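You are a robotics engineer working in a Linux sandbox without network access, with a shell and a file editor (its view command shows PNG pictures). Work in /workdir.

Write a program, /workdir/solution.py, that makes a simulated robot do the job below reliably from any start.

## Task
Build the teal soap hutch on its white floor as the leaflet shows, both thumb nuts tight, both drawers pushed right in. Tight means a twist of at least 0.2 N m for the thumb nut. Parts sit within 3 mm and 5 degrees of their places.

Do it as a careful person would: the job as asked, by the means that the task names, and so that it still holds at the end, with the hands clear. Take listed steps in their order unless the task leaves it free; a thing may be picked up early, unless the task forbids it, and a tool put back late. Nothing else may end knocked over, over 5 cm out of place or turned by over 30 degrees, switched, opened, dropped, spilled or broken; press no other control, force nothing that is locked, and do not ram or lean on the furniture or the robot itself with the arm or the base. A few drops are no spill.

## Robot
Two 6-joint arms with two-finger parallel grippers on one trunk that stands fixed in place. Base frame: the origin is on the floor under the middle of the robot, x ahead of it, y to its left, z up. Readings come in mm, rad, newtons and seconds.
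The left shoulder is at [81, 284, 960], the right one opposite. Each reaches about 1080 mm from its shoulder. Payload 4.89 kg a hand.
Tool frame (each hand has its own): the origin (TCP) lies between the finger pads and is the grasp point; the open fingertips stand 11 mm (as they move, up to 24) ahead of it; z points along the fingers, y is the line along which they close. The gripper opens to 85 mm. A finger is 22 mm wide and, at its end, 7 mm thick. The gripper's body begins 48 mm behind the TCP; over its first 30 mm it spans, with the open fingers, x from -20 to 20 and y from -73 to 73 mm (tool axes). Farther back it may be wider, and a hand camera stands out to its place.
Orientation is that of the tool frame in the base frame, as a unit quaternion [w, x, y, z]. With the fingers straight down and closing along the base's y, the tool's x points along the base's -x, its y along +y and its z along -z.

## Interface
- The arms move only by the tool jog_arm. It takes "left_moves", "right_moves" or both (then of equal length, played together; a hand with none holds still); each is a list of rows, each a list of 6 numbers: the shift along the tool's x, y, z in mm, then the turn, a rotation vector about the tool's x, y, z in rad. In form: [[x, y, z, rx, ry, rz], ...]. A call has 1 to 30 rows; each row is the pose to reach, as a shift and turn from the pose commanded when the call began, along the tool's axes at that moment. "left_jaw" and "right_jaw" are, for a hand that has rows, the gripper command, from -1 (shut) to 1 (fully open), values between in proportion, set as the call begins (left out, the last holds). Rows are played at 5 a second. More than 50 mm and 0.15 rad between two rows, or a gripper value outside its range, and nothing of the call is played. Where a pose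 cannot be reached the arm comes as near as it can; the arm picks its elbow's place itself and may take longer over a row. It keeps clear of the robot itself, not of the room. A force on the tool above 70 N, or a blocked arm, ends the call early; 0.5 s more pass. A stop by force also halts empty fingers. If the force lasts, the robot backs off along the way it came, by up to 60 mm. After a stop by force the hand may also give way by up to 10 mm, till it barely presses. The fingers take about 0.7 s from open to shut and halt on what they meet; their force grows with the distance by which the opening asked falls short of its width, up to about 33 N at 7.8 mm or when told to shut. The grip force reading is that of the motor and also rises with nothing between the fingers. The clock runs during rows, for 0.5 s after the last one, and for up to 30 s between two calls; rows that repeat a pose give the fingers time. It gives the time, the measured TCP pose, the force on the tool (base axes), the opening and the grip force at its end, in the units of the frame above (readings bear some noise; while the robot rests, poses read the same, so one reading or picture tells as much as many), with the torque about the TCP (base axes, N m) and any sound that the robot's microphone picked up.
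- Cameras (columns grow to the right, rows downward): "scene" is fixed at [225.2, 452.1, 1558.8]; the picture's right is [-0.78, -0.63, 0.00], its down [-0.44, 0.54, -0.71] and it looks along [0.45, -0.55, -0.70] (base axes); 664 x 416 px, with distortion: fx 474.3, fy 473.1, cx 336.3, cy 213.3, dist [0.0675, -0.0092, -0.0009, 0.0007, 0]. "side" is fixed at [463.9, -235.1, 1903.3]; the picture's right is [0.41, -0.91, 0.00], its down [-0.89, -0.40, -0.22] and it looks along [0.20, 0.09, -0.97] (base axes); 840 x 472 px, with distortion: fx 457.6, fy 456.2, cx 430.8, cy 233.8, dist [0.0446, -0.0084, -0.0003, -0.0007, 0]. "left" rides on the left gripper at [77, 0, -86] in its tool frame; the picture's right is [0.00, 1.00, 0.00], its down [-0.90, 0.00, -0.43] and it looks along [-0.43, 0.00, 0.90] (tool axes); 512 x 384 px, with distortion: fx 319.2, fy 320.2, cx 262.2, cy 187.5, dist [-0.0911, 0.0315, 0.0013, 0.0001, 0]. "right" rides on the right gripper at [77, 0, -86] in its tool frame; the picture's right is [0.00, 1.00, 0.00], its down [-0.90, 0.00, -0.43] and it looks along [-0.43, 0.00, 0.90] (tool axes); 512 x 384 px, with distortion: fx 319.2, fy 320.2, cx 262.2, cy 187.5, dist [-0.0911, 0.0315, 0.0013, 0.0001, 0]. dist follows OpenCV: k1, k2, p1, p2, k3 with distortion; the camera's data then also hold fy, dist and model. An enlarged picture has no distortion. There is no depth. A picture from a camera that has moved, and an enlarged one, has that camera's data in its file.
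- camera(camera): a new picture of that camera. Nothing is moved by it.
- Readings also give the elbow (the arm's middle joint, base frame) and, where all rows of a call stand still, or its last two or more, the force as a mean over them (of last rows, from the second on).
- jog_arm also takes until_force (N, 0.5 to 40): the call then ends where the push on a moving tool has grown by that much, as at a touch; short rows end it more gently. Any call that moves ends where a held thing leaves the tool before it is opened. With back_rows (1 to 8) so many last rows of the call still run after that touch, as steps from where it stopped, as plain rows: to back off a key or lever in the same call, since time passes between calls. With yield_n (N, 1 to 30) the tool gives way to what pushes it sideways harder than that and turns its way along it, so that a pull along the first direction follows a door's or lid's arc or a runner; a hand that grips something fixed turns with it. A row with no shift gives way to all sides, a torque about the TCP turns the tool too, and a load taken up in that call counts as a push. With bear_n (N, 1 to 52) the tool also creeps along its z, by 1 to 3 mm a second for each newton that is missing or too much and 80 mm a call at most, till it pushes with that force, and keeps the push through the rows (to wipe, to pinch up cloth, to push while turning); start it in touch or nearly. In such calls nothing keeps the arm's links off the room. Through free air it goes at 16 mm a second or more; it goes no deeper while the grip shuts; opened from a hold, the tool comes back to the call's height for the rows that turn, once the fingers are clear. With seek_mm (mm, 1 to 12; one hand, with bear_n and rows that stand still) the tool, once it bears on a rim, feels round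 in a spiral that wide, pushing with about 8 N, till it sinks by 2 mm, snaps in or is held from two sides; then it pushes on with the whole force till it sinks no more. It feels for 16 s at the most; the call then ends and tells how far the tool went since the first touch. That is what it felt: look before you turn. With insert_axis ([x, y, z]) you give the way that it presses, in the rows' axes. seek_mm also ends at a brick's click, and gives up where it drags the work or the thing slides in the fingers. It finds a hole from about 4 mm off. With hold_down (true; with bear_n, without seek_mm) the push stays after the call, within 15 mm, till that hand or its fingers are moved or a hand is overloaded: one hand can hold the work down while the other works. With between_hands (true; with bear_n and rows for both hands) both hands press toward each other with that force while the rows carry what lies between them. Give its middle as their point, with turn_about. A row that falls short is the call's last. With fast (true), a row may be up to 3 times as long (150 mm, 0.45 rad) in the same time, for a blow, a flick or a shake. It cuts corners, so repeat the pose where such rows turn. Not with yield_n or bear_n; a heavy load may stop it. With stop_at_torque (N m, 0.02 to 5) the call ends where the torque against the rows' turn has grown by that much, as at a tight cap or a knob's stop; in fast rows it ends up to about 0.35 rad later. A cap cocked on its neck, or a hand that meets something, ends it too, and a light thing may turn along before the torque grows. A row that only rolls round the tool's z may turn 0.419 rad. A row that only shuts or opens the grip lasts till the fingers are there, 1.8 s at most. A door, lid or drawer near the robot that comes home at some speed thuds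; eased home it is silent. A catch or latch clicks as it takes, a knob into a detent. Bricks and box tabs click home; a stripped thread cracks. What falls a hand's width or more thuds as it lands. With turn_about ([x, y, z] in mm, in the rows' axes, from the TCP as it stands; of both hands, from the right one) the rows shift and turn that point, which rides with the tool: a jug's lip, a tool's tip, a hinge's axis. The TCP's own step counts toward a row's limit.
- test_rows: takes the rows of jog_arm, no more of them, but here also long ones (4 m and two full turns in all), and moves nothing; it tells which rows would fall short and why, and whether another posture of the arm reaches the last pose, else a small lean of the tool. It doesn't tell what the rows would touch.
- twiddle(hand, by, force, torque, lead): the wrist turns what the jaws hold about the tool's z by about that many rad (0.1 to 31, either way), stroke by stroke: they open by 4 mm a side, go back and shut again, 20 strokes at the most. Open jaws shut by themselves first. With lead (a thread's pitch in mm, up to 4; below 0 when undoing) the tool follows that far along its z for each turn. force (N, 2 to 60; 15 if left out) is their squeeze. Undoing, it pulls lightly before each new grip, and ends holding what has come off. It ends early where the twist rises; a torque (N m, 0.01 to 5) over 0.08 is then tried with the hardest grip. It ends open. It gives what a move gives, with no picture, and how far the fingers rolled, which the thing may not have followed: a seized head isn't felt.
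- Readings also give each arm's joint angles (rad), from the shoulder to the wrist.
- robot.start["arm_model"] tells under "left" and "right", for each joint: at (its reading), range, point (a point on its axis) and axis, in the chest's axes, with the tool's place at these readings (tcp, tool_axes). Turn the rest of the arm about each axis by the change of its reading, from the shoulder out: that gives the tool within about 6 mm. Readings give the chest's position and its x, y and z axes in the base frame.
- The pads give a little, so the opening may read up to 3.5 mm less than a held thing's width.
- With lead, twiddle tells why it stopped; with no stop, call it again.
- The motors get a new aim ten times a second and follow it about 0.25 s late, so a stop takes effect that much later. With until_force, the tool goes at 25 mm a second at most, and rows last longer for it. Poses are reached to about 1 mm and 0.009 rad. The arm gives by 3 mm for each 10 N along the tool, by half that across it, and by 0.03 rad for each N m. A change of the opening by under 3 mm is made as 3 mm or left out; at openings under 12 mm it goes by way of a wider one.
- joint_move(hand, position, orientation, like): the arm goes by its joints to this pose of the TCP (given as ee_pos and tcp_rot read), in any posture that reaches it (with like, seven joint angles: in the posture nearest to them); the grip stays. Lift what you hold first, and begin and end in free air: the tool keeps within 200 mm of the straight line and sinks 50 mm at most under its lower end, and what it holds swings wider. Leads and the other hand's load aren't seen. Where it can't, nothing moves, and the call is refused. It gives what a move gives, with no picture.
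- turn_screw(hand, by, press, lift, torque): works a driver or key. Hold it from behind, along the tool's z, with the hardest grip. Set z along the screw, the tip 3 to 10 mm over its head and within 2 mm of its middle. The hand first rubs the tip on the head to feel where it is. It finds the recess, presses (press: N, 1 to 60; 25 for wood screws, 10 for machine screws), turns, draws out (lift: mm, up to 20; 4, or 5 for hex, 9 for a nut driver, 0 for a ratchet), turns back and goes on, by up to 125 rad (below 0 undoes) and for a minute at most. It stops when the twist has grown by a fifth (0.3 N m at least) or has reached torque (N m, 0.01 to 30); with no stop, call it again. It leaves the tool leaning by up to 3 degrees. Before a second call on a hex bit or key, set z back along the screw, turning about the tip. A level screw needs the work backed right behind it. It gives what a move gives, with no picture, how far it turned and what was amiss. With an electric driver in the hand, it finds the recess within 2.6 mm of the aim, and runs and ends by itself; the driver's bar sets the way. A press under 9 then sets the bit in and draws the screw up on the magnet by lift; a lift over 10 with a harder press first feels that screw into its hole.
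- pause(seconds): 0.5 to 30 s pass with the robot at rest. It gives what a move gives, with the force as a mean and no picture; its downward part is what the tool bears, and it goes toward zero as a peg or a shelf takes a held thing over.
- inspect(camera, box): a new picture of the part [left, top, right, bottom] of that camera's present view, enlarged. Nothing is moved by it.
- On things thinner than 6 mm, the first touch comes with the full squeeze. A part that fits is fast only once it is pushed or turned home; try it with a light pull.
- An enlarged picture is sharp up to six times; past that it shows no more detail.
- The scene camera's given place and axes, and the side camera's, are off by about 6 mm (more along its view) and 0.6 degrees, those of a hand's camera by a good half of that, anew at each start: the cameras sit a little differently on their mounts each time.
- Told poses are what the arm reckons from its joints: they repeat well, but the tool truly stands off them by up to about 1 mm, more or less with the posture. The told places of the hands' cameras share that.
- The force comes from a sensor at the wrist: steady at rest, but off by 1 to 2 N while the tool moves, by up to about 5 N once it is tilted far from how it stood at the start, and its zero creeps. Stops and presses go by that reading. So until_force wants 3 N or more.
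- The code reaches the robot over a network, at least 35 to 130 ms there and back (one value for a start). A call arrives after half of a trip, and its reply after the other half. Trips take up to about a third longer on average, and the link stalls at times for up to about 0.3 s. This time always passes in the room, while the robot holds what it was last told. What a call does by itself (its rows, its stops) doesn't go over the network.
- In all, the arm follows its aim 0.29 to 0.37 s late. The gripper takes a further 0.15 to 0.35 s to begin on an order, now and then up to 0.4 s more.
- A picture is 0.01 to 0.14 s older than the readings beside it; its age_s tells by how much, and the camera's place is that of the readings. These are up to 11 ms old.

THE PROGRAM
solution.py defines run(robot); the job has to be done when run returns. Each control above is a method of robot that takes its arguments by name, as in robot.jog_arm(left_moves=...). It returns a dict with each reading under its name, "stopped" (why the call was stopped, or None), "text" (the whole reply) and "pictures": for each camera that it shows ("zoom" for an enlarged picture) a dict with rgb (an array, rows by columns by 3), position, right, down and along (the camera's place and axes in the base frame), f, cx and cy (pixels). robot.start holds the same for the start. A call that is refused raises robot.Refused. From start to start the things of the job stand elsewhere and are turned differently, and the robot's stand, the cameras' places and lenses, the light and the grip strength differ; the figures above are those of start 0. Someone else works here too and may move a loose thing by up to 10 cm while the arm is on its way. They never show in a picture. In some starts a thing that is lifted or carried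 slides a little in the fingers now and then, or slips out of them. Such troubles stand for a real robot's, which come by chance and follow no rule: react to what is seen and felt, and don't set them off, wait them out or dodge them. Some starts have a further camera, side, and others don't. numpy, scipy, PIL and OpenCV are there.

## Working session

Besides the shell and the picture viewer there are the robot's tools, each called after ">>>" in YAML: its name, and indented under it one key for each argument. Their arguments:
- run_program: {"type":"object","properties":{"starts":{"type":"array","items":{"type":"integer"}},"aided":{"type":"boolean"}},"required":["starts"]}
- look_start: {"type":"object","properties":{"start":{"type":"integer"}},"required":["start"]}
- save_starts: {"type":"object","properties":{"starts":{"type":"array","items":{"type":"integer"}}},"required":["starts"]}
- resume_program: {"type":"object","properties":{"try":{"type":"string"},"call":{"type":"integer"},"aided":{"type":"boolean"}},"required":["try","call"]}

Start 0 reads:
t: 0.0
left_ee_pos: [709.1, 384.3, 1000.8]
left_tcp_rot: [0.0, 0.0, 1.0, 0.0]
left_ft_force: [0.0, 0.0, 0.0]
left_ft_torque: [0.0, 0.0, 0.0]
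left_opening: 85.1
left_gripper_force: 0.1
left_joint angles: [-0.154, 0.386, 0.0, 1.473, 1.859, 1.571, -0.154]
left_elbow: [219.1, 436.8, 1354.1]
right_ee_pos: [560.8, -268.5, 1080.8]
right_tcp_rot: [0.0, 0.001, 1.0, 0.0]
right_ft_force: [0.0, 0.0, 0.0]
right_ft_torque: [0.0, 0.0, 0.0]
right_opening: 85.1
right_gripper_force: 0.1
right_joint angles: [0.035, 0.045, 0.0, 1.684, 1.73, 1.571, 0.037]
right_elbow: [79.2, -412.0, 1385.0]
chest position: [-0.1, -0.1, 960.1]
chest axes: [[1.0, -0.0004, 0.0], [0.0004, 1.0, 0.0], [0.0, 0.0, 1.0]]
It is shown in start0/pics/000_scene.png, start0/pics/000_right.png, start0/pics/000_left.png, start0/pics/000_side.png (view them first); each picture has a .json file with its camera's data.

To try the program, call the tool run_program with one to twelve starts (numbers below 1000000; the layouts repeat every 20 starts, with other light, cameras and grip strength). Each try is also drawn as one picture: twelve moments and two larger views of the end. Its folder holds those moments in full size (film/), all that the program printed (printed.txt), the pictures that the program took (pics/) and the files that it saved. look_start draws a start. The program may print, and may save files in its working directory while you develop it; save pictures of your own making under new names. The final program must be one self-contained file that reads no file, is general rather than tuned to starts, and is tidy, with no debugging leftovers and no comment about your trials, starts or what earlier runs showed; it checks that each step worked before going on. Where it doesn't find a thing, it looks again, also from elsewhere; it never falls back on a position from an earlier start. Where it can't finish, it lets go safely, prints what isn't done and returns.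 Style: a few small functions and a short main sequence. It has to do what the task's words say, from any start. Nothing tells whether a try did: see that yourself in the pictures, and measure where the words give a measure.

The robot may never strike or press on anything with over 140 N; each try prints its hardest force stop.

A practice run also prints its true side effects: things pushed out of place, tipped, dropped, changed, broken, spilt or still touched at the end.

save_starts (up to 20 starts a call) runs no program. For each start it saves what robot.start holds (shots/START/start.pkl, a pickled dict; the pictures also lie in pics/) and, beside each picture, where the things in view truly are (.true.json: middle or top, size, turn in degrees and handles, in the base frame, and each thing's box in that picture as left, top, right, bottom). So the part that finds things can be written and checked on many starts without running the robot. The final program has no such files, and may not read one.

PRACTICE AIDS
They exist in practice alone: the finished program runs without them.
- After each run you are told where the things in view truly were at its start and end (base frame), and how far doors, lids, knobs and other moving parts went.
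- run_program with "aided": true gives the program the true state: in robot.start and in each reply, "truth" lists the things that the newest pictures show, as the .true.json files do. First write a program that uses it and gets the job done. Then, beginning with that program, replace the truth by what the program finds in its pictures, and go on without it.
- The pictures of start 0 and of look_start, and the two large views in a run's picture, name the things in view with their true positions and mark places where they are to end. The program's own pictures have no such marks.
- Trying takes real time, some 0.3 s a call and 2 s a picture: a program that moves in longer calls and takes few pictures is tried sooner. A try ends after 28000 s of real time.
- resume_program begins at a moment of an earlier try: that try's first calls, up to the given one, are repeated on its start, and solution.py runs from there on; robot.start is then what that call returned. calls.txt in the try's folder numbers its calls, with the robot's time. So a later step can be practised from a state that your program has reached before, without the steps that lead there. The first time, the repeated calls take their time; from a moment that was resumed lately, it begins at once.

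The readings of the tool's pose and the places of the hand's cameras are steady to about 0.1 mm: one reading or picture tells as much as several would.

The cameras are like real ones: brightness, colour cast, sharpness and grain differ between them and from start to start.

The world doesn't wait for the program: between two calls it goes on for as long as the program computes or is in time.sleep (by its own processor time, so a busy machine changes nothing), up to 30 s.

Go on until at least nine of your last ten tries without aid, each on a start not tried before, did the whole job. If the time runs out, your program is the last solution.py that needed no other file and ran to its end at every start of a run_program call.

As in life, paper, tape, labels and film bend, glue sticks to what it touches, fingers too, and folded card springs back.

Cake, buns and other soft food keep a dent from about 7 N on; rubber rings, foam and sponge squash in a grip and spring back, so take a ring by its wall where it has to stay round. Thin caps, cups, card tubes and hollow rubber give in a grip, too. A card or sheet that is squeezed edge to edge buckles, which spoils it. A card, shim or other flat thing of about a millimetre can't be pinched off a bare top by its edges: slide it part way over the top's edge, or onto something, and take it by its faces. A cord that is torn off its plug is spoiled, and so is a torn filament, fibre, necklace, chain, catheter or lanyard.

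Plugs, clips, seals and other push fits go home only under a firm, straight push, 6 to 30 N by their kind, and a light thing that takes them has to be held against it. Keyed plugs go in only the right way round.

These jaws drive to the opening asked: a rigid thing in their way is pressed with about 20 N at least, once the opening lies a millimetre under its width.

```bash
cd /workdir; ls -laR . | head -60; nproc; free -g; python3 -V; python3 -c "import cv2, numpy, scipy; print(cv2.__version__, numpy.__version__, scipy.__version__)"; pip list 2>/dev/null
```

```text
.:
total 16
drwxr-xr-x  4 agent agent 4096 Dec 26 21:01 .
drwxr-xr-x 22 root  root  4096 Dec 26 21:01 ..
drwxr-xr-x  2 agent agent 4096 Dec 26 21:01 pics
drwxr-xr-x  3 agent agent 4096 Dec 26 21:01 start0

./pics:
total 8
drwxr-xr-x 2 agent agent 4096 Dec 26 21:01 .
drwxr-xr-x 4 agent agent 4096 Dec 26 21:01 ..

./start0:
total 12
drwxr-xr-x 3 agent agent 4096 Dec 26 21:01 .
drwxr-xr-x 4 agent agent 4096 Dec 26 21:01 ..
drwxr-xr-x 2 agent agent 4096 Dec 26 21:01 pics

./start0/pics:
total 1484
drwxr-xr-x 2 agent agent   4096 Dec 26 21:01 .
drwxr-xr-x 3 agent agent   4096 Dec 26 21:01 ..
-rw-r--r-- 1 agent agent    270 Jan  1  1970 000_left.json
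-rw-r--r-- 1 agent agent 247159 Jan  1  1970 000_left.png
-rw-r--r-- 1 agent agent    274 Jan  1  1970 000_right.json
-rw-r--r-- 1 agent agent 256295 Jan  1  1970 000_right.png
-rw-r--r-- 1 agent agent    275 Jan  1  1970 000_scene.json
-rw-r--r-- 1 agent agent 466163 Jan  1  1970 000_scene.png
-rw-r--r-- 1 agent agent    276 Jan  1  1970 000_side.json
-rw-r--r-- 1 agent agent 517584 Jan  1  1970 000_side.png
2
               total        used        free      shared  buff/cache   available
Mem:               3           0           3           0           0           3
Swap:              0           0           0
Python 3.13.15
4.12.0 2.3.5 1.16.1
```

View /workdir/start0/pics/000_scene.png

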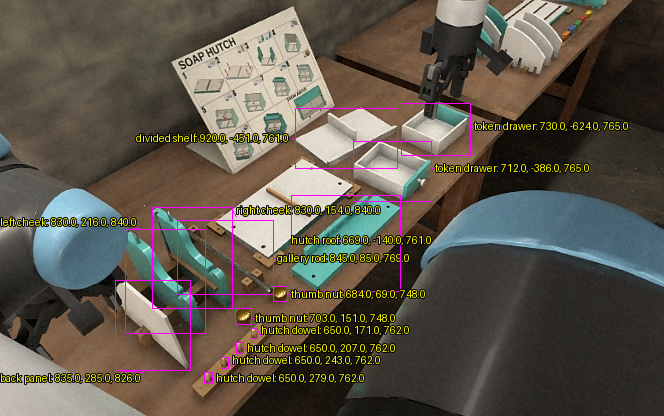

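View /workdir/start0/pics/000_side.png

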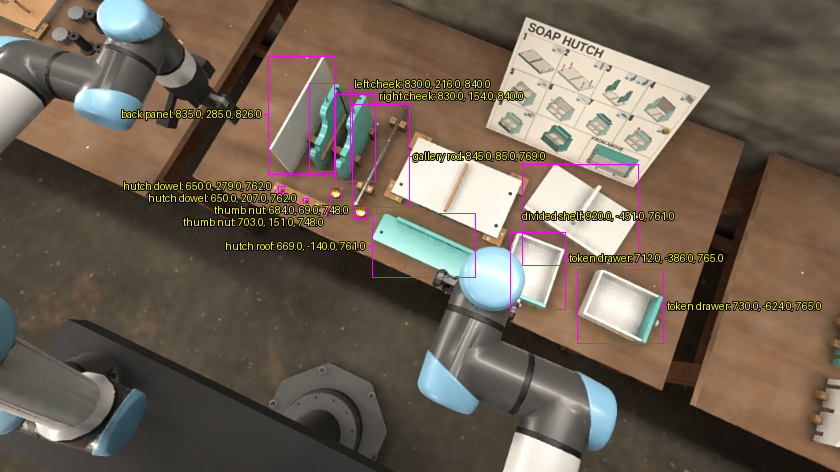

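View /workdir/start0/pics/000_left.png

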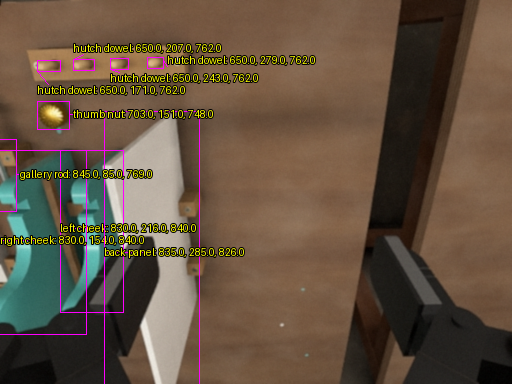

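View /workdir/start0/pics/000_right.png

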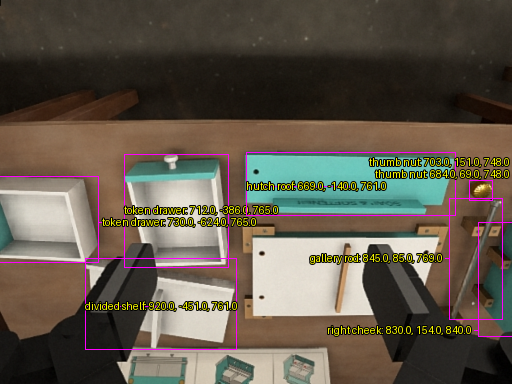

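>>> save_starts:
  starts: [0,1,2,3,4,5,6,7,8,9,10,11,12,13,14,15,16,17,18,19]

```text
shots/0: start.pkl, pics/000_scene.true.json, pics/000_right.true.json, pics/000_left.true.json, pics/000_side.true.json
shots/1: start.pkl, pics/000_scene.true.json, pics/000_right.true.json, pics/000_left.true.json, pics/000_side.true.json
shots/2: start.pkl, pics/000_scene.true.json, pics/000_right.true.json, pics/000_left.true.json, pics/000_side.true.json
shots/3: start.pkl, pics/000_scene.true.json, pics/000_right.true.json, pics/000_left.true.json, pics/000_side.true.json
shots/4: start.pkl, pics/000_scene.true.json, pics/000_right.true.json, pics/000_left.true.json, pics/000_side.true.json
shots/5: start.pkl, pics/000_scene.true.json, pics/000_right.true.json, pics/000_left.true.json, pics/000_side.true.json
shots/6: start.pkl, pics/000_scene.true.json, pics/000_right.true.json, pics/000_left.true.json, pics/000_side.true.json
shots/7: start.pkl, pics/000_scene.true.json, pics/000_right.true.json, pics/000_left.true.json, pics/000_side.true.json
shots/8: start.pkl, pics/000_scene.true.json, pics/000_right.true.json, pics/000_left.true.json, pics/000_side.true.json
shots/9: start.pkl, pics/000_scene.true.json, pics/000_right.true.json, pics/000_left.true.json, pics/000_side.true.json
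shots/10: start.pkl, pics/000_scene.true.json, pics/000_right.true.json, pics/000_left.true.json, pics/000_side.true.json
shots/11: start.pkl, pics/000_scene.true.json, pics/000_right.true.json, pics/000_left.true.json, pics/000_side.true.json
shots/12: start.pkl, pics/000_scene.true.json, pics/000_right.true.json, pics/000_left.true.json, pics/000_side.true.json
shots/13: start.pkl, pics/000_scene.true.json, pics/000_right.true.json, pics/000_left.true.json, pics/000_side.true.json
shots/14: start.pkl, pics/000_scene.true.json, pics/000_right.true.json, pics/000_left.true.json, pics/000_side.true.json
shots/15: start.pkl, pics/000_scene.true.json, pics/000_right.true.json, pics/000_left.true.json, pics/000_side.true.json
shots/16: start.pkl, pics/000_scene.true.json, pics/000_right.true.json, pics/000_left.true.json, pics/000_side.true.json
shots/17: start.pkl, pics/000_scene.true.json, pics/000_right.true.json, pics/000_left.true.json, pics/000_side.true.json
shots/18: start.pkl, pics/000_scene.true.json, pics/000_right.true.json, pics/000_left.true.json, pics/000_side.true.json
shots/19: start.pkl, pics/000_scene.true.json, pics/000_right.true.json, pics/000_left.true.json, pics/000_side.true.json
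```

```bash
cd /workdir; cat start0/pics/*.json; ls -R shots | head -40
```

```text
{"position": [631.4, 383.7, 1086.8], "right": [-0.0001, 1.0, -0.001], "down": [0.902, 0.0006, 0.4318], "along": [0.4318, -0.0009, -0.902], "f": 319.2, "cx": 262.2, "cy": 187.5, "fy": 320.2, "dist": [-0.0911, 0.0315, 0.0013, 0.0001, 0], "model": "radial", "age_s": 0.029}{"position": [483.8, -267.1, 1166.3], "right": [0.0007, 1.0, -0.0009], "down": [0.9023, -0.0002, 0.4311], "along": [0.4311, -0.0011, -0.9023], "f": 319.2, "cx": 262.2, "cy": 187.5, "fy": 320.2, "dist": [-0.0911, 0.0315, 0.0013, 0.0001, 0], "model": "radial", "age_s": 0.037}{"position": [225.2, 452.1, 1558.8], "right": [-0.7756, -0.6312, 0.0], "down": [-0.4427, 0.544, -0.7127], "along": [0.4499, -0.5528, -0.7014], "f": 474.3, "cx": 336.3, "cy": 213.3, "fy": 473.1, "dist": [0.0675, -0.0092, -0.0009, 0.0007, 0], "model": "radial", "age_s": 0.028}{"position": [463.9, -235.1, 1903.3], "right": [0.4145, -0.9101, 0.0], "down": [-0.8871, -0.4041, -0.223], "along": [0.2029, 0.0924, -0.9748], "f": 457.6, "cx": 430.8, "cy": 233.8, "fy": 456.2, "dist": [0.0446, -0.0084, -0.0003, -0.0007, 0], "model": "radial", "age_s": 0.051}shots:
0
1
10
11
12
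13
14
15
16
17
18
19
2
3
4
5
6
7
8
9

shots/0:
pics
start.pkl

shots/0/pics:
000_left.json
000_left.png
000_left.true.json
000_right.json
000_right.png
000_right.true.json
000_scene.json
000_scene.png
000_scene.true.json
000_side.json
000_side.png
000_side.true.json
```

```bash
cd /workdir; cat shots/0/pics/000_side.true.json; echo; python3 -c "
import pickle
d=pickle.load(open('shots/0/start.pkl','rb'))
for k,v in d.items():
    if k=='pictures':
        for c,p in v.items():
            print(c,{a:(b.shape if hasattr(b,'shape') and a=='rgb' else b) for a,b in p.items()})
    else: print(k,':',v)
"
```

```text
{"time_s": 0.0, "things": [{"name": "hutch dowel", "centre": [650.0, 279.0, 762.0], "size": [8.0, 8.0, 35.0], "yaw": -90.0, "tilt": 0, "foot_top_z": [745.0, 780.0], "box": [278, 186, 284, 192]}, {"name": "hutch dowel", "centre": [650.0, 243.0, 762.0], "size": [8.0, 8.0, 35.0], "yaw": -90.0, "tilt": 0, "foot_top_z": [745.0, 780.0]}, {"name": "hutch dowel", "centre": [650.0, 207.0, 762.0], "size": [8.0, 8.0, 35.0], "yaw": -90.0, "tilt": 0, "foot_top_z": [745.0, 780.0], "box": [303, 198, 308, 203]}, {"name": "hutch dowel", "centre": [650.0, 171.0, 762.0], "size": [8.0, 8.0, 35.0], "yaw": -90.0, "tilt": 0, "foot_top_z": [745.0, 780.0]}, {"name": "left cheek", "centre": [830.0, 216.0, 840.0], "size": [23.0, 170.0, 191.0], "yaw": -90.0, "tilt": 0, "foot_top_z": [745.0, 936.0], "box": [309, 83, 350, 171]}, {"name": "right cheek", "centre": [830.0, 154.0, 840.0], "size": [23.0, 170.0, 191.0], "yaw": -90.0, "tilt": 0, "foot_top_z": [745.0, 936.0], "box": [335, 94, 375, 181]}, {"name": "back panel", "centre": [835.0, 285.0, 826.0], "size": [265.0, 6.0, 163.0], "yaw": 0.0, "tilt": 0, "foot_top_z": [745.0, 908.0], "box": [268, 56, 334, 174]}, {"name": "divided shelf", "centre":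 [920.0, -451.0, 761.0], "size": [253.0, 154.0, 42.0], "yaw": -101.0, "tilt": 0, "foot_top_z": [740.0, 782.0], "box": [522, 164, 638, 265]}, {"name": "token drawer", "centre": [712.0, -386.0, 765.0], "size": [121.0, 171.0, 50.0], "yaw": -87.0, "tilt": 0, "foot_top_z": [740.0, 790.0], "box": [510, 232, 565, 309]}, {"name": "token drawer", "centre": [730.0, -624.0, 765.0], "size": [121.0, 171.0, 50.0], "yaw": -2.0, "tilt": 0, "foot_top_z": [740.0, 790.0], "box": [577, 269, 663, 343]}, {"name": "gallery rod", "centre": [845.0, 85.0, 769.0], "size": [309.0, 16.0, 16.0], "yaw": 0.0, "tilt": 0, "foot_top_z": [761.0, 777.0], "box": [352, 104, 409, 207]}, {"name": "hutch roof", "centre": [669.0, -140.0, 761.0], "size": [300.0, 75.0, 43.0], "yaw": -91.0, "tilt": 0, "foot_top_z": [740.0, 783.0], "box": [372, 213, 475, 277]}, {"name": "thumb nut", "centre": [684.0, 69.0, 748.0], "size": [27.0, 27.0, 17.0], "yaw": -171.0, "tilt": 0, "foot_top_z": [740.0, 757.0], "box": [355, 207, 366, 218]}, {"name": "thumb nut", "centre": [703.0, 151.0, 748.0], "size": [27.0, 27.0, 17.0], "yaw": 168.0, "tilt": 0, "foot_top_z": [740.0, 757.0], "box": [330, 187, 341, 199]}]}
stopped : None
text : t: 0.0
left_ee_pos: [709.1, 384.3, 1000.8]
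left_tcp_rot: [0.0, 0.0, 1.0, 0.0]
left_ft_force: [0.0, 0.0, 0.0]
left_ft_torque: [0.0, 0.0, 0.0]
left_opening: 85.1
left_gripper_force: 0.1
left_joint angles: [-0.154, 0.386, 0.0, 1.473, 1.859, 1.571, -0.154]
left_elbow: [219.1, 436.8, 1354.1]
right_ee_pos: [560.8, -268.5, 1080.8]
right_tcp_rot: [0.0, 0.001, 1.0, 0.0]
right_ft_force: [0.0, 0.0, 0.0]
right_ft_torque: [0.0, 0.0, 0.0]
right_opening: 85.1
right_gripper_force: 0.1
right_joint angles: [0.035, 0.045, 0.0, 1.684, 1.73, 1.571, 0.037]
right_elbow: [79.2, -412.0, 1385.0]
chest position: [-0.1, -0.1, 960.1]
chest axes: [[1.0, -0.0004, 0.0], [0.0004, 1.0, 0.0], [0.0, 0.0, 1.0]]
t : 0.0
left_ee_pos : [709.1, 384.3, 1000.8]
left_tcp_rot : [0.0, 0.0, 1.0, 0.0]
left_ft_force : [0.0, 0.0, 0.0]
left_ft_torque : [0.0, 0.0, 0.0]
left_opening : 85.1
left_gripper_force : 0.1
left_joint angles : [-0.154, 0.386, 0.0, 1.473, 1.859, 1.571, -0.154]
left_elbow : [219.1, 436.8, 1354.1]
right_ee_pos : [560.8, -268.5, 1080.8]
right_tcp_rot : [0.0, 0.001, 1.0, 0.0]
right_ft_force : [0.0, 0.0, 0.0]
right_ft_torque : [0.0, 0.0, 0.0]
right_opening : 85.1
right_gripper_force : 0.1
right_joint angles : [0.035, 0.045, 0.0, 1.684, 1.73, 1.571, 0.037]
right_elbow : [79.2, -412.0, 1385.0]
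chest position : [-0.1, -0.1, 960.1]
chest axes : [[1.0, -0.0004, 0.0], [0.0004, 1.0, 0.0], [0.0, 0.0, 1.0]]
scene {'position': array([ 225.2,  452.1, 1558.8]), 'right': array([-0.7756, -0.6312,  0.    ]), 'down': array([-0.4427,  0.544 , -0.7127]), 'along': array([ 0.4499, -0.5528, -0.7014]), 'f': 474.3, 'cx': 336.3, 'cy': 213.3, 'fy': 473.1, 'dist': array([ 0.0675, -0.0092, -0.0009,  0.0007,  0.    ]), 'model': 'radial', 'age_s': 0.028, 'rgb': (416, 664, 3)}
right {'position': array([ 483.8, -267.1, 1166.3]), 'right': array([ 7.e-04,  1.e+00, -9.e-04]), 'down': array([ 9.023e-01, -2.000e-04,  4.311e-01]), 'along': array([ 0.4311, -0.0011, -0.9023]), 'f': 319.2, 'cx': 262.2, 'cy': 187.5, 'fy': 320.2, 'dist': array([-0.0911,  0.0315,  0.0013,  0.0001,  0.    ]), 'model': 'radial', 'age_s': 0.037, 'rgb': (384, 512, 3)}
left {'position': array([ 631.4,  383.7, 1086.8]), 'right': array([-1.e-04,  1.e+00, -1.e-03]), 'down': array([9.020e-01, 6.000e-04, 4.318e-01]), 'along': array([ 4.318e-01, -9.000e-04, -9.020e-01]), 'f': 319.2, 'cx': 262.2, 'cy': 187.5, 'fy': 320.2, 'dist': array([-0.0911,  0.0315,  0.0013,  0.0001,  0.    ]), 'model': 'radial', 'age_s': 0.029, 'rgb': (384, 512, 3)}
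side {'position': array([ 463.9, -235.1, 1903.3]), 'right': array([ 0.4145, -0.9101,  0.    ]), 'down': array([-0.8871, -0.4041, -0.223 ]), 'along': array([ 0.2029,  0.0924, -0.9748]), 'f': 457.6, 'cx': 430.8, 'cy': 233.8, 'fy': 456.2, 'dist': array([ 0.0446, -0.0084, -0.0003, -0.0007,  0.    ]), 'model': 'radial', 'age_s': 0.051, 'rgb': (472, 840, 3)}
arm_model : {'left': {'at': [-0.15324, 0.38537, 0.0, 1.47271, 1.85808, 1.57045, -0.15307], 'range': [[-2.96706, 2.96706], [-1.65806, 1.95477], [0.0, 0.0], [0.03491, 2.86234], [-1.15192, 4.76475], [-2.96706, 2.96706], [-3.05433, 3.05433]], 'point': [[60.0, 420.0, 0.0], [81.1, 283.6, 0.0], [81.1, 283.6, 0.0], [219.0, 437.5, 393.8], [590.5, 494.9, 282.8], [609.9, 369.4, 282.8], [708.7, 384.6, 182.8]], 'axis': [[0.0, 0.0, -1.0], [-0.1527, 0.9883, 0.0], [0.0, 0.0, 0.0], [-0.1527, 0.9883, 0.0], [0.1527, -0.9883, 0.0], [0.9883, 0.1527, 0.0], [-0.0001, 0.0004, 1.0]], 'slides': [False, False, False, False, False, False, False], 'tcp': [708.7, 384.5, 40.7], 'tool_axes': [[-1.0, -0.0003, -0.0001], [-0.0003, 1.0, -0.0004], [0.0001, -0.0004, -1.0]]}, 'right': {'at': [0.03526, 0.04468, 0.0, 1.68459, 1.72875, 1.5708, 0.03595], 'range': [[-2.96706, 2.96706], [-1.65806, 1.95477], [0.0, 0.0], [0.03491, 2.86234], [-1.15192, 4.76475], [-2.96706, 2.96706], [-3.05433, 3.05433]], 'point': [[60.0, -420.0, 0.0], [55.1, -282.1, 0.0], [55.1, -282.1, 0.0], [78.7, -412.3, 424.6], [465.6, -398.7, 362.7], [461.1, -271.8, 362.7], [561.0, -268.2, 262.7]], 'axis': [[0.0, 0.0, 1.0], [-0.0353, 0.9994, 0.0], [0.0, 0.0, 0.0], [-0.0353, 0.9994, 0.0], [0.0353, -0.9994, 0.0], [-0.9994, -0.0353, 0.0004], [-0.0004, 0.0, -1.0]], 'slides': [False, False, False, False, False, False, False], 'tcp': [560.9, -268.2, 120.7], 'tool_axes': [[-1.0, 0.0006, 0.0004], [0.0006,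 1.0, 0.0], [-0.0004, 0.0, -1.0]]}}
```

View /workdir/shots/0/pics/000_side.png

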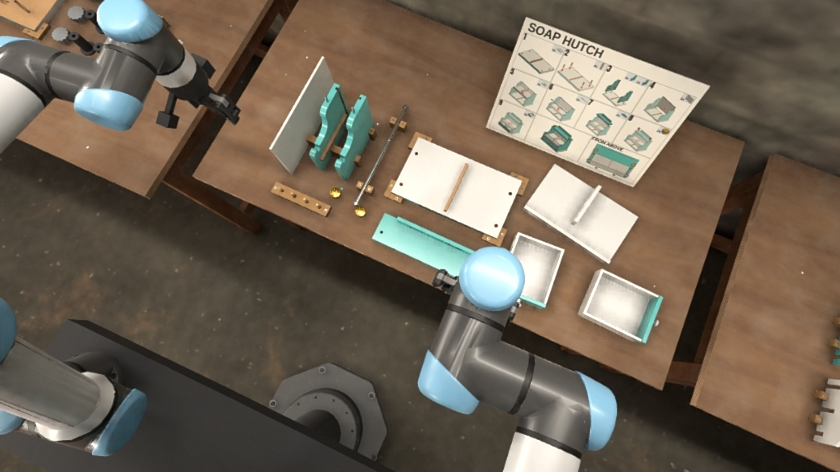

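```bash
cd /workdir; mkdir -p tmp; cat > tmp/lay.py <<'E'
import json,glob,pickle,os
import numpy as np, cv2
for s in range(20):
    d=pickle.load(open(f'shots/{s}/start.pkl','rb'))
    th={}
    for f in sorted(glob.glob(f'shots/{s}/pics/*.true.json')):
        for t in json.load(open(f))['things']:
            th[(t['name'],tuple(t['centre']))]=t
    print('==',s,list(d['pictures']),d['left_ee_pos'],d['right_ee_pos'],d['chest position'],d['chest axes'][0])
    for k,t in sorted(th.items()):
        print('   ',t['name'],t['centre'],t['size'],t['yaw'],t['tilt'],{a:b for a,b in t.items() if a not in('name','centre','size','yaw','tilt','box')})
ims=[cv2.imread(f'shots/{s}/pics/000_scene.png') for s in range(20)]
print([i.shape for i in ims])
for k in range(0,20,6):
    a=[cv2.resize(i,(664,416)) for i in ims[k:k+6]]
    while len(a)<6:a.append(a[0]*0)
    cv2.imwrite(f'tmp/scenes{k}.png',np.vstack([np.hstack(a[0:2]),np.hstack(a[2:4]),np.hstack(a[4:6])]))
E
python3 tmp/lay.py > tmp/lay.txt; head -80 tmp/lay.txt; grep == tmp/lay.txt; tail -1 tmp/lay.txt
```

```text
== 0 ['scene', 'right', 'left', 'side'] [709.1, 384.3, 1000.8] [560.8, -268.5, 1080.8] [-0.1, -0.1, 960.1] [1.0, -0.0004, 0.0]
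    back panel [835.0, 285.0, 826.0] [265.0, 6.0, 163.0] 0.0 0 {'foot_top_z': [745.0, 908.0]}
    divided shelf [920.0, -451.0, 761.0] [253.0, 154.0, 42.0] -101.0 0 {'foot_top_z': [740.0, 782.0]}
    gallery rod [845.0, 85.0, 769.0] [309.0, 16.0, 16.0] 0.0 0 {'foot_top_z': [761.0, 777.0]}
    hutch dowel [650.0, 171.0, 762.0] [8.0, 8.0, 35.0] -90.0 0 {'foot_top_z': [745.0, 780.0]}
    hutch dowel [650.0, 207.0, 762.0] [8.0, 8.0, 35.0] -90.0 0 {'foot_top_z': [745.0, 780.0]}
    hutch dowel [650.0, 243.0, 762.0] [8.0, 8.0, 35.0] -90.0 0 {'foot_top_z': [745.0, 780.0]}
    hutch dowel [650.0, 279.0, 762.0] [8.0, 8.0, 35.0] -90.0 0 {'foot_top_z': [745.0, 780.0]}
    hutch roof [669.0, -140.0, 761.0] [300.0, 75.0, 43.0] -91.0 0 {'foot_top_z': [740.0, 783.0]}
    left cheek [830.0, 216.0, 840.0] [23.0, 170.0, 191.0] -90.0 0 {'foot_top_z': [745.0, 936.0]}
    right cheek [830.0, 154.0, 840.0] [23.0, 170.0, 191.0] -90.0 0 {'foot_top_z': [745.0, 936.0]}
    thumb nut [684.0, 69.0, 748.0] [27.0, 27.0, 17.0] -171.0 0 {'foot_top_z': [740.0, 757.0]}
    thumb nut [703.0, 151.0, 748.0] [27.0, 27.0, 17.0] 168.0 0 {'foot_top_z': [740.0, 757.0]}
    token drawer [712.0, -386.0, 765.0] [121.0, 171.0, 50.0] -87.0 0 {'foot_top_z': [740.0, 790.0]}
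    token drawer [730.0, -624.0, 765.0] [121.0, 171.0, 50.0] -2.0 0 {'foot_top_z': [740.0, 790.0]}
== 1 ['scene', 'right', 'left', 'side'] [600.2, 220.1, 1053.0] [548.0, -290.6, 1030.1] [-0.1, 0.0, 960.2] [1.0, 0.0, 0.0]
    back panel [835.0, 285.0, 826.0] [265.0, 6.0, 163.0] 0.0 0 {'foot_top_z': [745.0, 908.0]}
    divided shelf [910.0, -439.0, 761.0] [253.0, 154.0, 42.0] -95.0 0 {'foot_top_z': [740.0, 782.0]}
    gallery rod [845.0, 85.0, 769.0] [309.0, 16.0, 16.0] 0.0 0 {'foot_top_z': [761.0, 777.0]}
    hutch dowel [650.0, 171.0, 762.0] [8.0, 8.0, 35.0] -90.0 0 {'foot_top_z': [745.0, 780.0]}
    hutch dowel [650.0, 207.0, 762.0] [8.0, 8.0, 35.0] -90.0 0 {'foot_top_z': [745.0, 780.0]}
    hutch dowel [650.0, 243.0, 762.0] [8.0, 8.0, 35.0] -90.0 0 {'foot_top_z': [745.0, 780.0]}
    hutch dowel [650.0, 279.0, 762.0] [8.0, 8.0, 35.0] -90.0 0 {'foot_top_z': [745.0, 780.0]}
    hutch floor [850.0, -130.0, 755.0] [300.0, 170.0, 30.0] -90.0 0 {'foot_top_z': [740.0, 770.0]}
    hutch roof [670.0, -142.0, 761.0] [300.0, 75.0, 43.0] -89.0 0 {'foot_top_z': [740.0, 783.0]}
    left cheek [830.0, 216.0, 840.0] [23.0, 170.0, 191.0] -90.0 0 {'foot_top_z': [745.0, 936.0]}
    right cheek [830.0, 154.0, 840.0] [23.0, 170.0, 191.0] -90.0 0 {'foot_top_z': [745.0, 936.0]}
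    thumb nut [640.0, 78.0, 748.0] [27.0, 27.0, 17.0] -66.0 0 {'foot_top_z': [740.0, 757.0]}
    thumb nut [696.0, 147.0, 748.0] [27.0, 27.0, 17.0] 134.0 0 {'foot_top_z': [740.0, 757.0]}
    token drawer [701.0, -631.0, 765.0] [121.0, 171.0, 50.0] -151.0 0 {'foot_top_z': [740.0, 790.0]}
    token drawer [702.0, -388.0, 765.0] [121.0, 171.0, 50.0] -91.0 0 {'foot_top_z': [740.0, 790.0]}
== 2 ['scene', 'right', 'left', 'side'] [497.0, 259.5, 1087.6] [664.9, -202.7, 994.4] [0.0, 0.1, 959.9] [1.0, -0.0004, 0.0]
    back panel [835.0, 335.0, 826.0] [265.0, 6.0, 163.0] 0.0 0 {'foot_top_z': [745.0, 908.0]}
    divided shelf [908.0, -386.0, 761.0] [253.0, 154.0, 42.0] 94.0 0 {'foot_top_z': [740.0, 782.0]}
    gallery rod [845.0, 135.0, 769.0] [309.0, 16.0, 16.0] 0.0 0 {'foot_top_z': [761.0, 777.0]}
    hutch dowel [650.0, 221.0, 762.0] [8.0, 8.0, 35.0] -90.0 0 {'foot_top_z': [745.0, 780.0]}
    hutch dowel [650.0, 257.0, 762.0] [8.0, 8.0, 35.0] -90.0 0 {'foot_top_z': [745.0, 780.0]}
    hutch dowel [650.0, 293.0, 762.0] [8.0, 8.0, 35.0] -90.0 0 {'foot_top_z': [745.0, 780.0]}
    hutch dowel [650.0, 329.0, 762.0] [8.0, 8.0, 35.0] -90.0 0 {'foot_top_z': [745.0, 780.0]}
    hutch floor [850.0, -80.0, 755.0] [300.0, 170.0, 30.0] -90.0 0 {'foot_top_z': [740.0, 770.0]}
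    hutch roof [685.0, -83.0, 761.0] [300.0, 75.0, 43.0] -89.0 0 {'foot_top_z': [740.0, 783.0]}
    left cheek [830.0, 266.0, 840.0] [23.0, 170.0, 191.0] -90.0 0 {'foot_top_z': [745.0, 936.0]}
    right cheek [830.0, 204.0, 840.0] [23.0, 170.0, 191.0] -90.0 0 {'foot_top_z': [745.0, 936.0]}
    thumb nut [634.0, 114.0, 748.0] [27.0, 27.0, 17.0] -106.0 0 {'foot_top_z': [740.0, 757.0]}
    thumb nut [709.0, 238.0, 748.0] [27.0, 27.0, 17.0] 13.0 0 {'foot_top_z': [740.0, 757.0]}
    token drawer [690.0, -512.0, 765.0] [121.0, 171.0, 50.0] -22.0 0 {'foot_top_z': [740.0, 790.0]}
    token drawer [712.0, -328.0, 765.0] [121.0, 171.0, 50.0] -93.0 0 {'foot_top_z': [740.0, 790.0]}
== 3 ['scene', 'right', 'left', 'side'] [611.0, 291.4, 1057.2] [707.2, -261.7, 999.4] [0.1, -0.0, 960.0] [1.0, -0.0004, 0.0]
    back panel [835.0, 335.0, 826.0] [265.0, 6.0, 163.0] 0.0 0 {'foot_top_z': [745.0, 908.0]}
    divided shelf [902.0, -423.0, 761.0] [253.0, 154.0, 42.0] -90.0 0 {'foot_top_z': [740.0, 782.0]}
    gallery rod [845.0, 135.0, 769.0] [309.0, 16.0, 16.0] 0.0 0 {'foot_top_z': [761.0, 777.0]}
    hutch dowel [650.0, 221.0, 762.0] [8.0, 8.0, 35.0] -90.0 0 {'foot_top_z': [745.0, 780.0]}
    hutch dowel [650.0, 257.0, 762.0] [8.0, 8.0, 35.0] -90.0 0 {'foot_top_z': [745.0, 780.0]}
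    hutch dowel [650.0, 293.0, 762.0] [8.0, 8.0, 35.0] -90.0 0 {'foot_top_z': [745.0, 780.0]}
    hutch dowel [650.0, 329.0, 762.0] [8.0, 8.0, 35.0] -90.0 0 {'foot_top_z': [745.0, 780.0]}
    hutch floor [850.0, -80.0, 755.0] [300.0, 170.0, 30.0] -90.0 0 {'foot_top_z': [740.0, 770.0]}
    hutch roof [682.0, -87.0, 761.0] [300.0, 75.0, 43.0] -96.0 0 {'foot_top_z': [740.0, 783.0]}
    left cheek [830.0, 266.0, 840.0] [23.0, 170.0, 191.0] -90.0 0 {'foot_top_z': [745.0, 936.0]}
    right cheek [830.0, 204.0, 840.0] [23.0, 170.0, 191.0] -90.0 0 {'foot_top_z': [745.0, 936.0]}
    thumb nut [646.0, 101.0, 748.0] [27.0, 27.0, 17.0] -92.0 0 {'foot_top_z': [740.0, 757.0]}
    thumb nut [696.0, 205.0, 748.0] [27.0, 27.0, 17.0] -141.0 0 {'foot_top_z': [740.0, 757.0]}
    token drawer [703.0, -494.0, 765.0] [121.0, 171.0, 50.0] 73.0 0 {'foot_top_z': [740.0, 790.0]}
    token drawer [711.0, -325.0, 765.0] [121.0, 171.0, 50.0] -90.0 0 {'foot_top_z': [740.0, 790.0]}
== 4 ['scene', 'right', 'left', 'side'] [618.3, 270.4, 1082.9] [630.5, -318.6, 1071.9] [0.1, -0.1, 960.0] [1.0, -0.0004, 0.0]
    back panel [835.0, 285.0, 826.0] [265.0, 6.0, 163.0] 0.0 0 {'foot_top_z': [745.0, 908.0]}
    divided shelf [904.0, -456.0, 761.0] [253.0, 154.0, 42.0] -89.0 0 {'foot_top_z': [740.0, 782.0]}
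    gallery rod [845.0, 85.0, 769.0] [309.0, 16.0, 16.0] 0.0 0 {'foot_top_z': [761.0, 777.0]}
    hutch dowel [650.0, 171.0, 762.0] [8.0, 8.0, 35.0] -90.0 0 {'foot_top_z': [745.0, 780.0]}
    hutch dowel [650.0, 207.0, 762.0] [8.0, 8.0, 35.0] -90.0 0 {'foot_top_z': [745.0, 780.0]}
    hutch dowel [650.0, 243.0, 762.0] [8.0, 8.0, 35.0] -90.0 0 {'foot_top_z': [745.0, 780.0]}
    hutch dowel [650.0, 279.0, 762.0] [8.0, 8.0, 35.0] -90.0 0 {'foot_top_z': [745.0, 780.0]}
    hutch floor [850.0, -130.0, 755.0] [300.0, 170.0, 30.0] -90.0 0 {'foot_top_z': [740.0, 770.0]}
    hutch roof [674.0, -123.0, 761.0] [300.0, 75.0, 43.0] -95.0 0 {'foot_top_z': [740.0, 783.0]}
    left cheek [830.0, 216.0, 840.0] [23.0, 170.0, 191.0] -90.0 0 {'foot_top_z': [745.0, 936.0]}
    right cheek [830.0, 154.0, 840.0] [23.0, 170.0, 191.0] -90.0 0 {'foot_top_z': [745.0, 936.0]}
    thumb nut [631.0, 82.0, 748.0] [27.0, 27.0, 17.0] -122.0 0 {'foot_top_z': [740.0, 757.0]}
    thumb nut [699.0, 187.0, 748.0] [27.0, 27.0, 17.0] 77.0 0 {'foot_top_z': [740.0, 757.0]}
    token drawer [703.0, -582.0, 765.0] [121.0, 171.0, 50.0] -53.0 0 {'foot_top_z': [740.0, 790.0]}
    token drawer [724.0, -388.0, 765.0] [121.0, 171.0, 50.0] -89.0 0 {'foot_top_z': [740.0, 790.0]}
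== 5 ['scene', 'right', 'left', 'side'] [554.6, 81.4, 1047.0] [586.9, -312.5, 1034.4] [-0.0, 0.0, 959.9] [1.0, 0.0, 0.0]
== 0 ['scene', 'right', 'left', 'side'] [709.1, 384.3, 1000.8] [560.8, -268.5, 1080.8] [-0.1, -0.1, 960.1] [1.0, -0.0004, 0.0]
== 1 ['scene', 'right', 'left', 'side'] [600.2, 220.1, 1053.0] [548.0, -290.6, 1030.1] [-0.1, 0.0, 960.2] [1.0, 0.0, 0.0]
== 2 ['scene', 'right', 'left', 'side'] [497.0, 259.5, 1087.6] [664.9, -202.7, 994.4] [0.0, 0.1, 959.9] [1.0, -0.0004, 0.0]
== 3 ['scene', 'right', 'left', 'side'] [611.0, 291.4, 1057.2] [707.2, -261.7, 999.4] [0.1, -0.0, 960.0] [1.0, -0.0004, 0.0]
== 4 ['scene', 'right', 'left', 'side'] [618.3, 270.4, 1082.9] [630.5, -318.6, 1071.9] [0.1, -0.1, 960.0] [1.0, -0.0004, 0.0]
== 5 ['scene', 'right', 'left', 'side'] [554.6, 81.4, 1047.0] [586.9, -312.5, 1034.4] [-0.0, 0.0, 959.9] [1.0, 0.0, 0.0]
== 6 ['scene', 'right', 'left', 'side'] [679.2, 308.0, 1006.4] [693.5, -229.6, 1019.1] [0.0, -0.1, 959.8] [1.0, -0.0004, 0.0]
== 7 ['scene', 'right', 'left', 'side'] [666.3, 161.3, 1007.9] [522.9, -315.0, 1016.3] [0.0, -0.1, 959.9] [1.0, 0.0, 0.0]
== 8 ['scene', 'right', 'left', 'side'] [681.7, 363.2, 1068.1] [623.2, -210.2, 1070.4] [-0.0, -0.1, 960.2] [1.0, -0.0004, 0.0]
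== 9 ['scene', 'right', 'left', 'side'] [648.8, 251.2, 1004.1] [707.7, -286.2, 995.8] [0.1, 0.1, 960.0] [1.0, -0.0004, 0.0]
== 10 ['scene', 'right', 'left', 'side'] [679.9, 420.9, 1086.8] [518.4, -213.8, 1088.1] [0.0, 0.1, 959.9] [1.0, -0.0004, 0.0]
== 11 ['scene', 'right', 'left', 'side'] [530.4, 317.8, 1054.5] [526.5, -192.5, 1048.1] [0.2, 0.0, 960.0] [1.0, -0.0004, 0.0]
== 12 ['scene', 'right', 'left', 'side'] [540.4, 149.9, 1063.2] [587.1, -231.8, 1095.8] [0.2, 0.1, 960.1] [1.0, -0.0004, 0.0]
== 13 ['scene', 'right', 'left', 'side'] [561.7, 302.1, 1031.3] [504.8, -243.6, 1079.3] [0.1, 0.0, 960.0] [1.0, -0.0004, 0.0]
== 14 ['scene', 'right', 'left', 'side'] [658.6, 150.1, 1029.2] [485.6, -342.0, 1037.2] [-0.1, -0.1, 960.0] [1.0, 0.0, 0.0]
== 15 ['scene', 'right', 'left', 'side'] [518.6, 213.1, 1039.4] [542.1, -143.1, 1029.2] [0.0, -0.0, 960.0] [1.0, -0.0004, 0.0]
== 16 ['scene', 'right', 'left', 'side'] [662.0, 337.8, 1058.8] [539.6, -151.6, 1015.9] [0.1, -0.1, 959.9] [1.0, -0.0004, 0.0]
== 17 ['scene', 'right', 'left', 'side'] [534.0, 328.7, 1013.3] [602.4, -200.1, 1072.0] [0.1, -0.0, 960.2] [1.0, -0.0004, 0.0]
== 18 ['scene', 'right', 'left', 'side'] [628.7, 228.7, 1087.5] [648.9, -276.0, 1085.6] [0.1, 0.0, 959.9] [1.0, -0.0004, 0.0]
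== 19 ['scene', 'right', 'left', 'side'] [576.9, 145.8, 1032.8] [602.5, -349.2, 999.1] [-0.2, -0.1, 960.0] [1.0, -0.0004, 0.0]
[(416, 664, 3), (416, 664, 3), (416, 664, 3), (416, 664, 3), (416, 664, 3), (416, 664, 3), (416, 664, 3), (416, 664, 3), (416, 664, 3), (416, 664, 3), (416, 664, 3), (416, 664, 3), (416, 664, 3), (416, 664, 3), (416, 664, 3), (416, 664, 3), (416, 664, 3), (416, 664, 3), (416, 664, 3), (416, 664, 3)]
```

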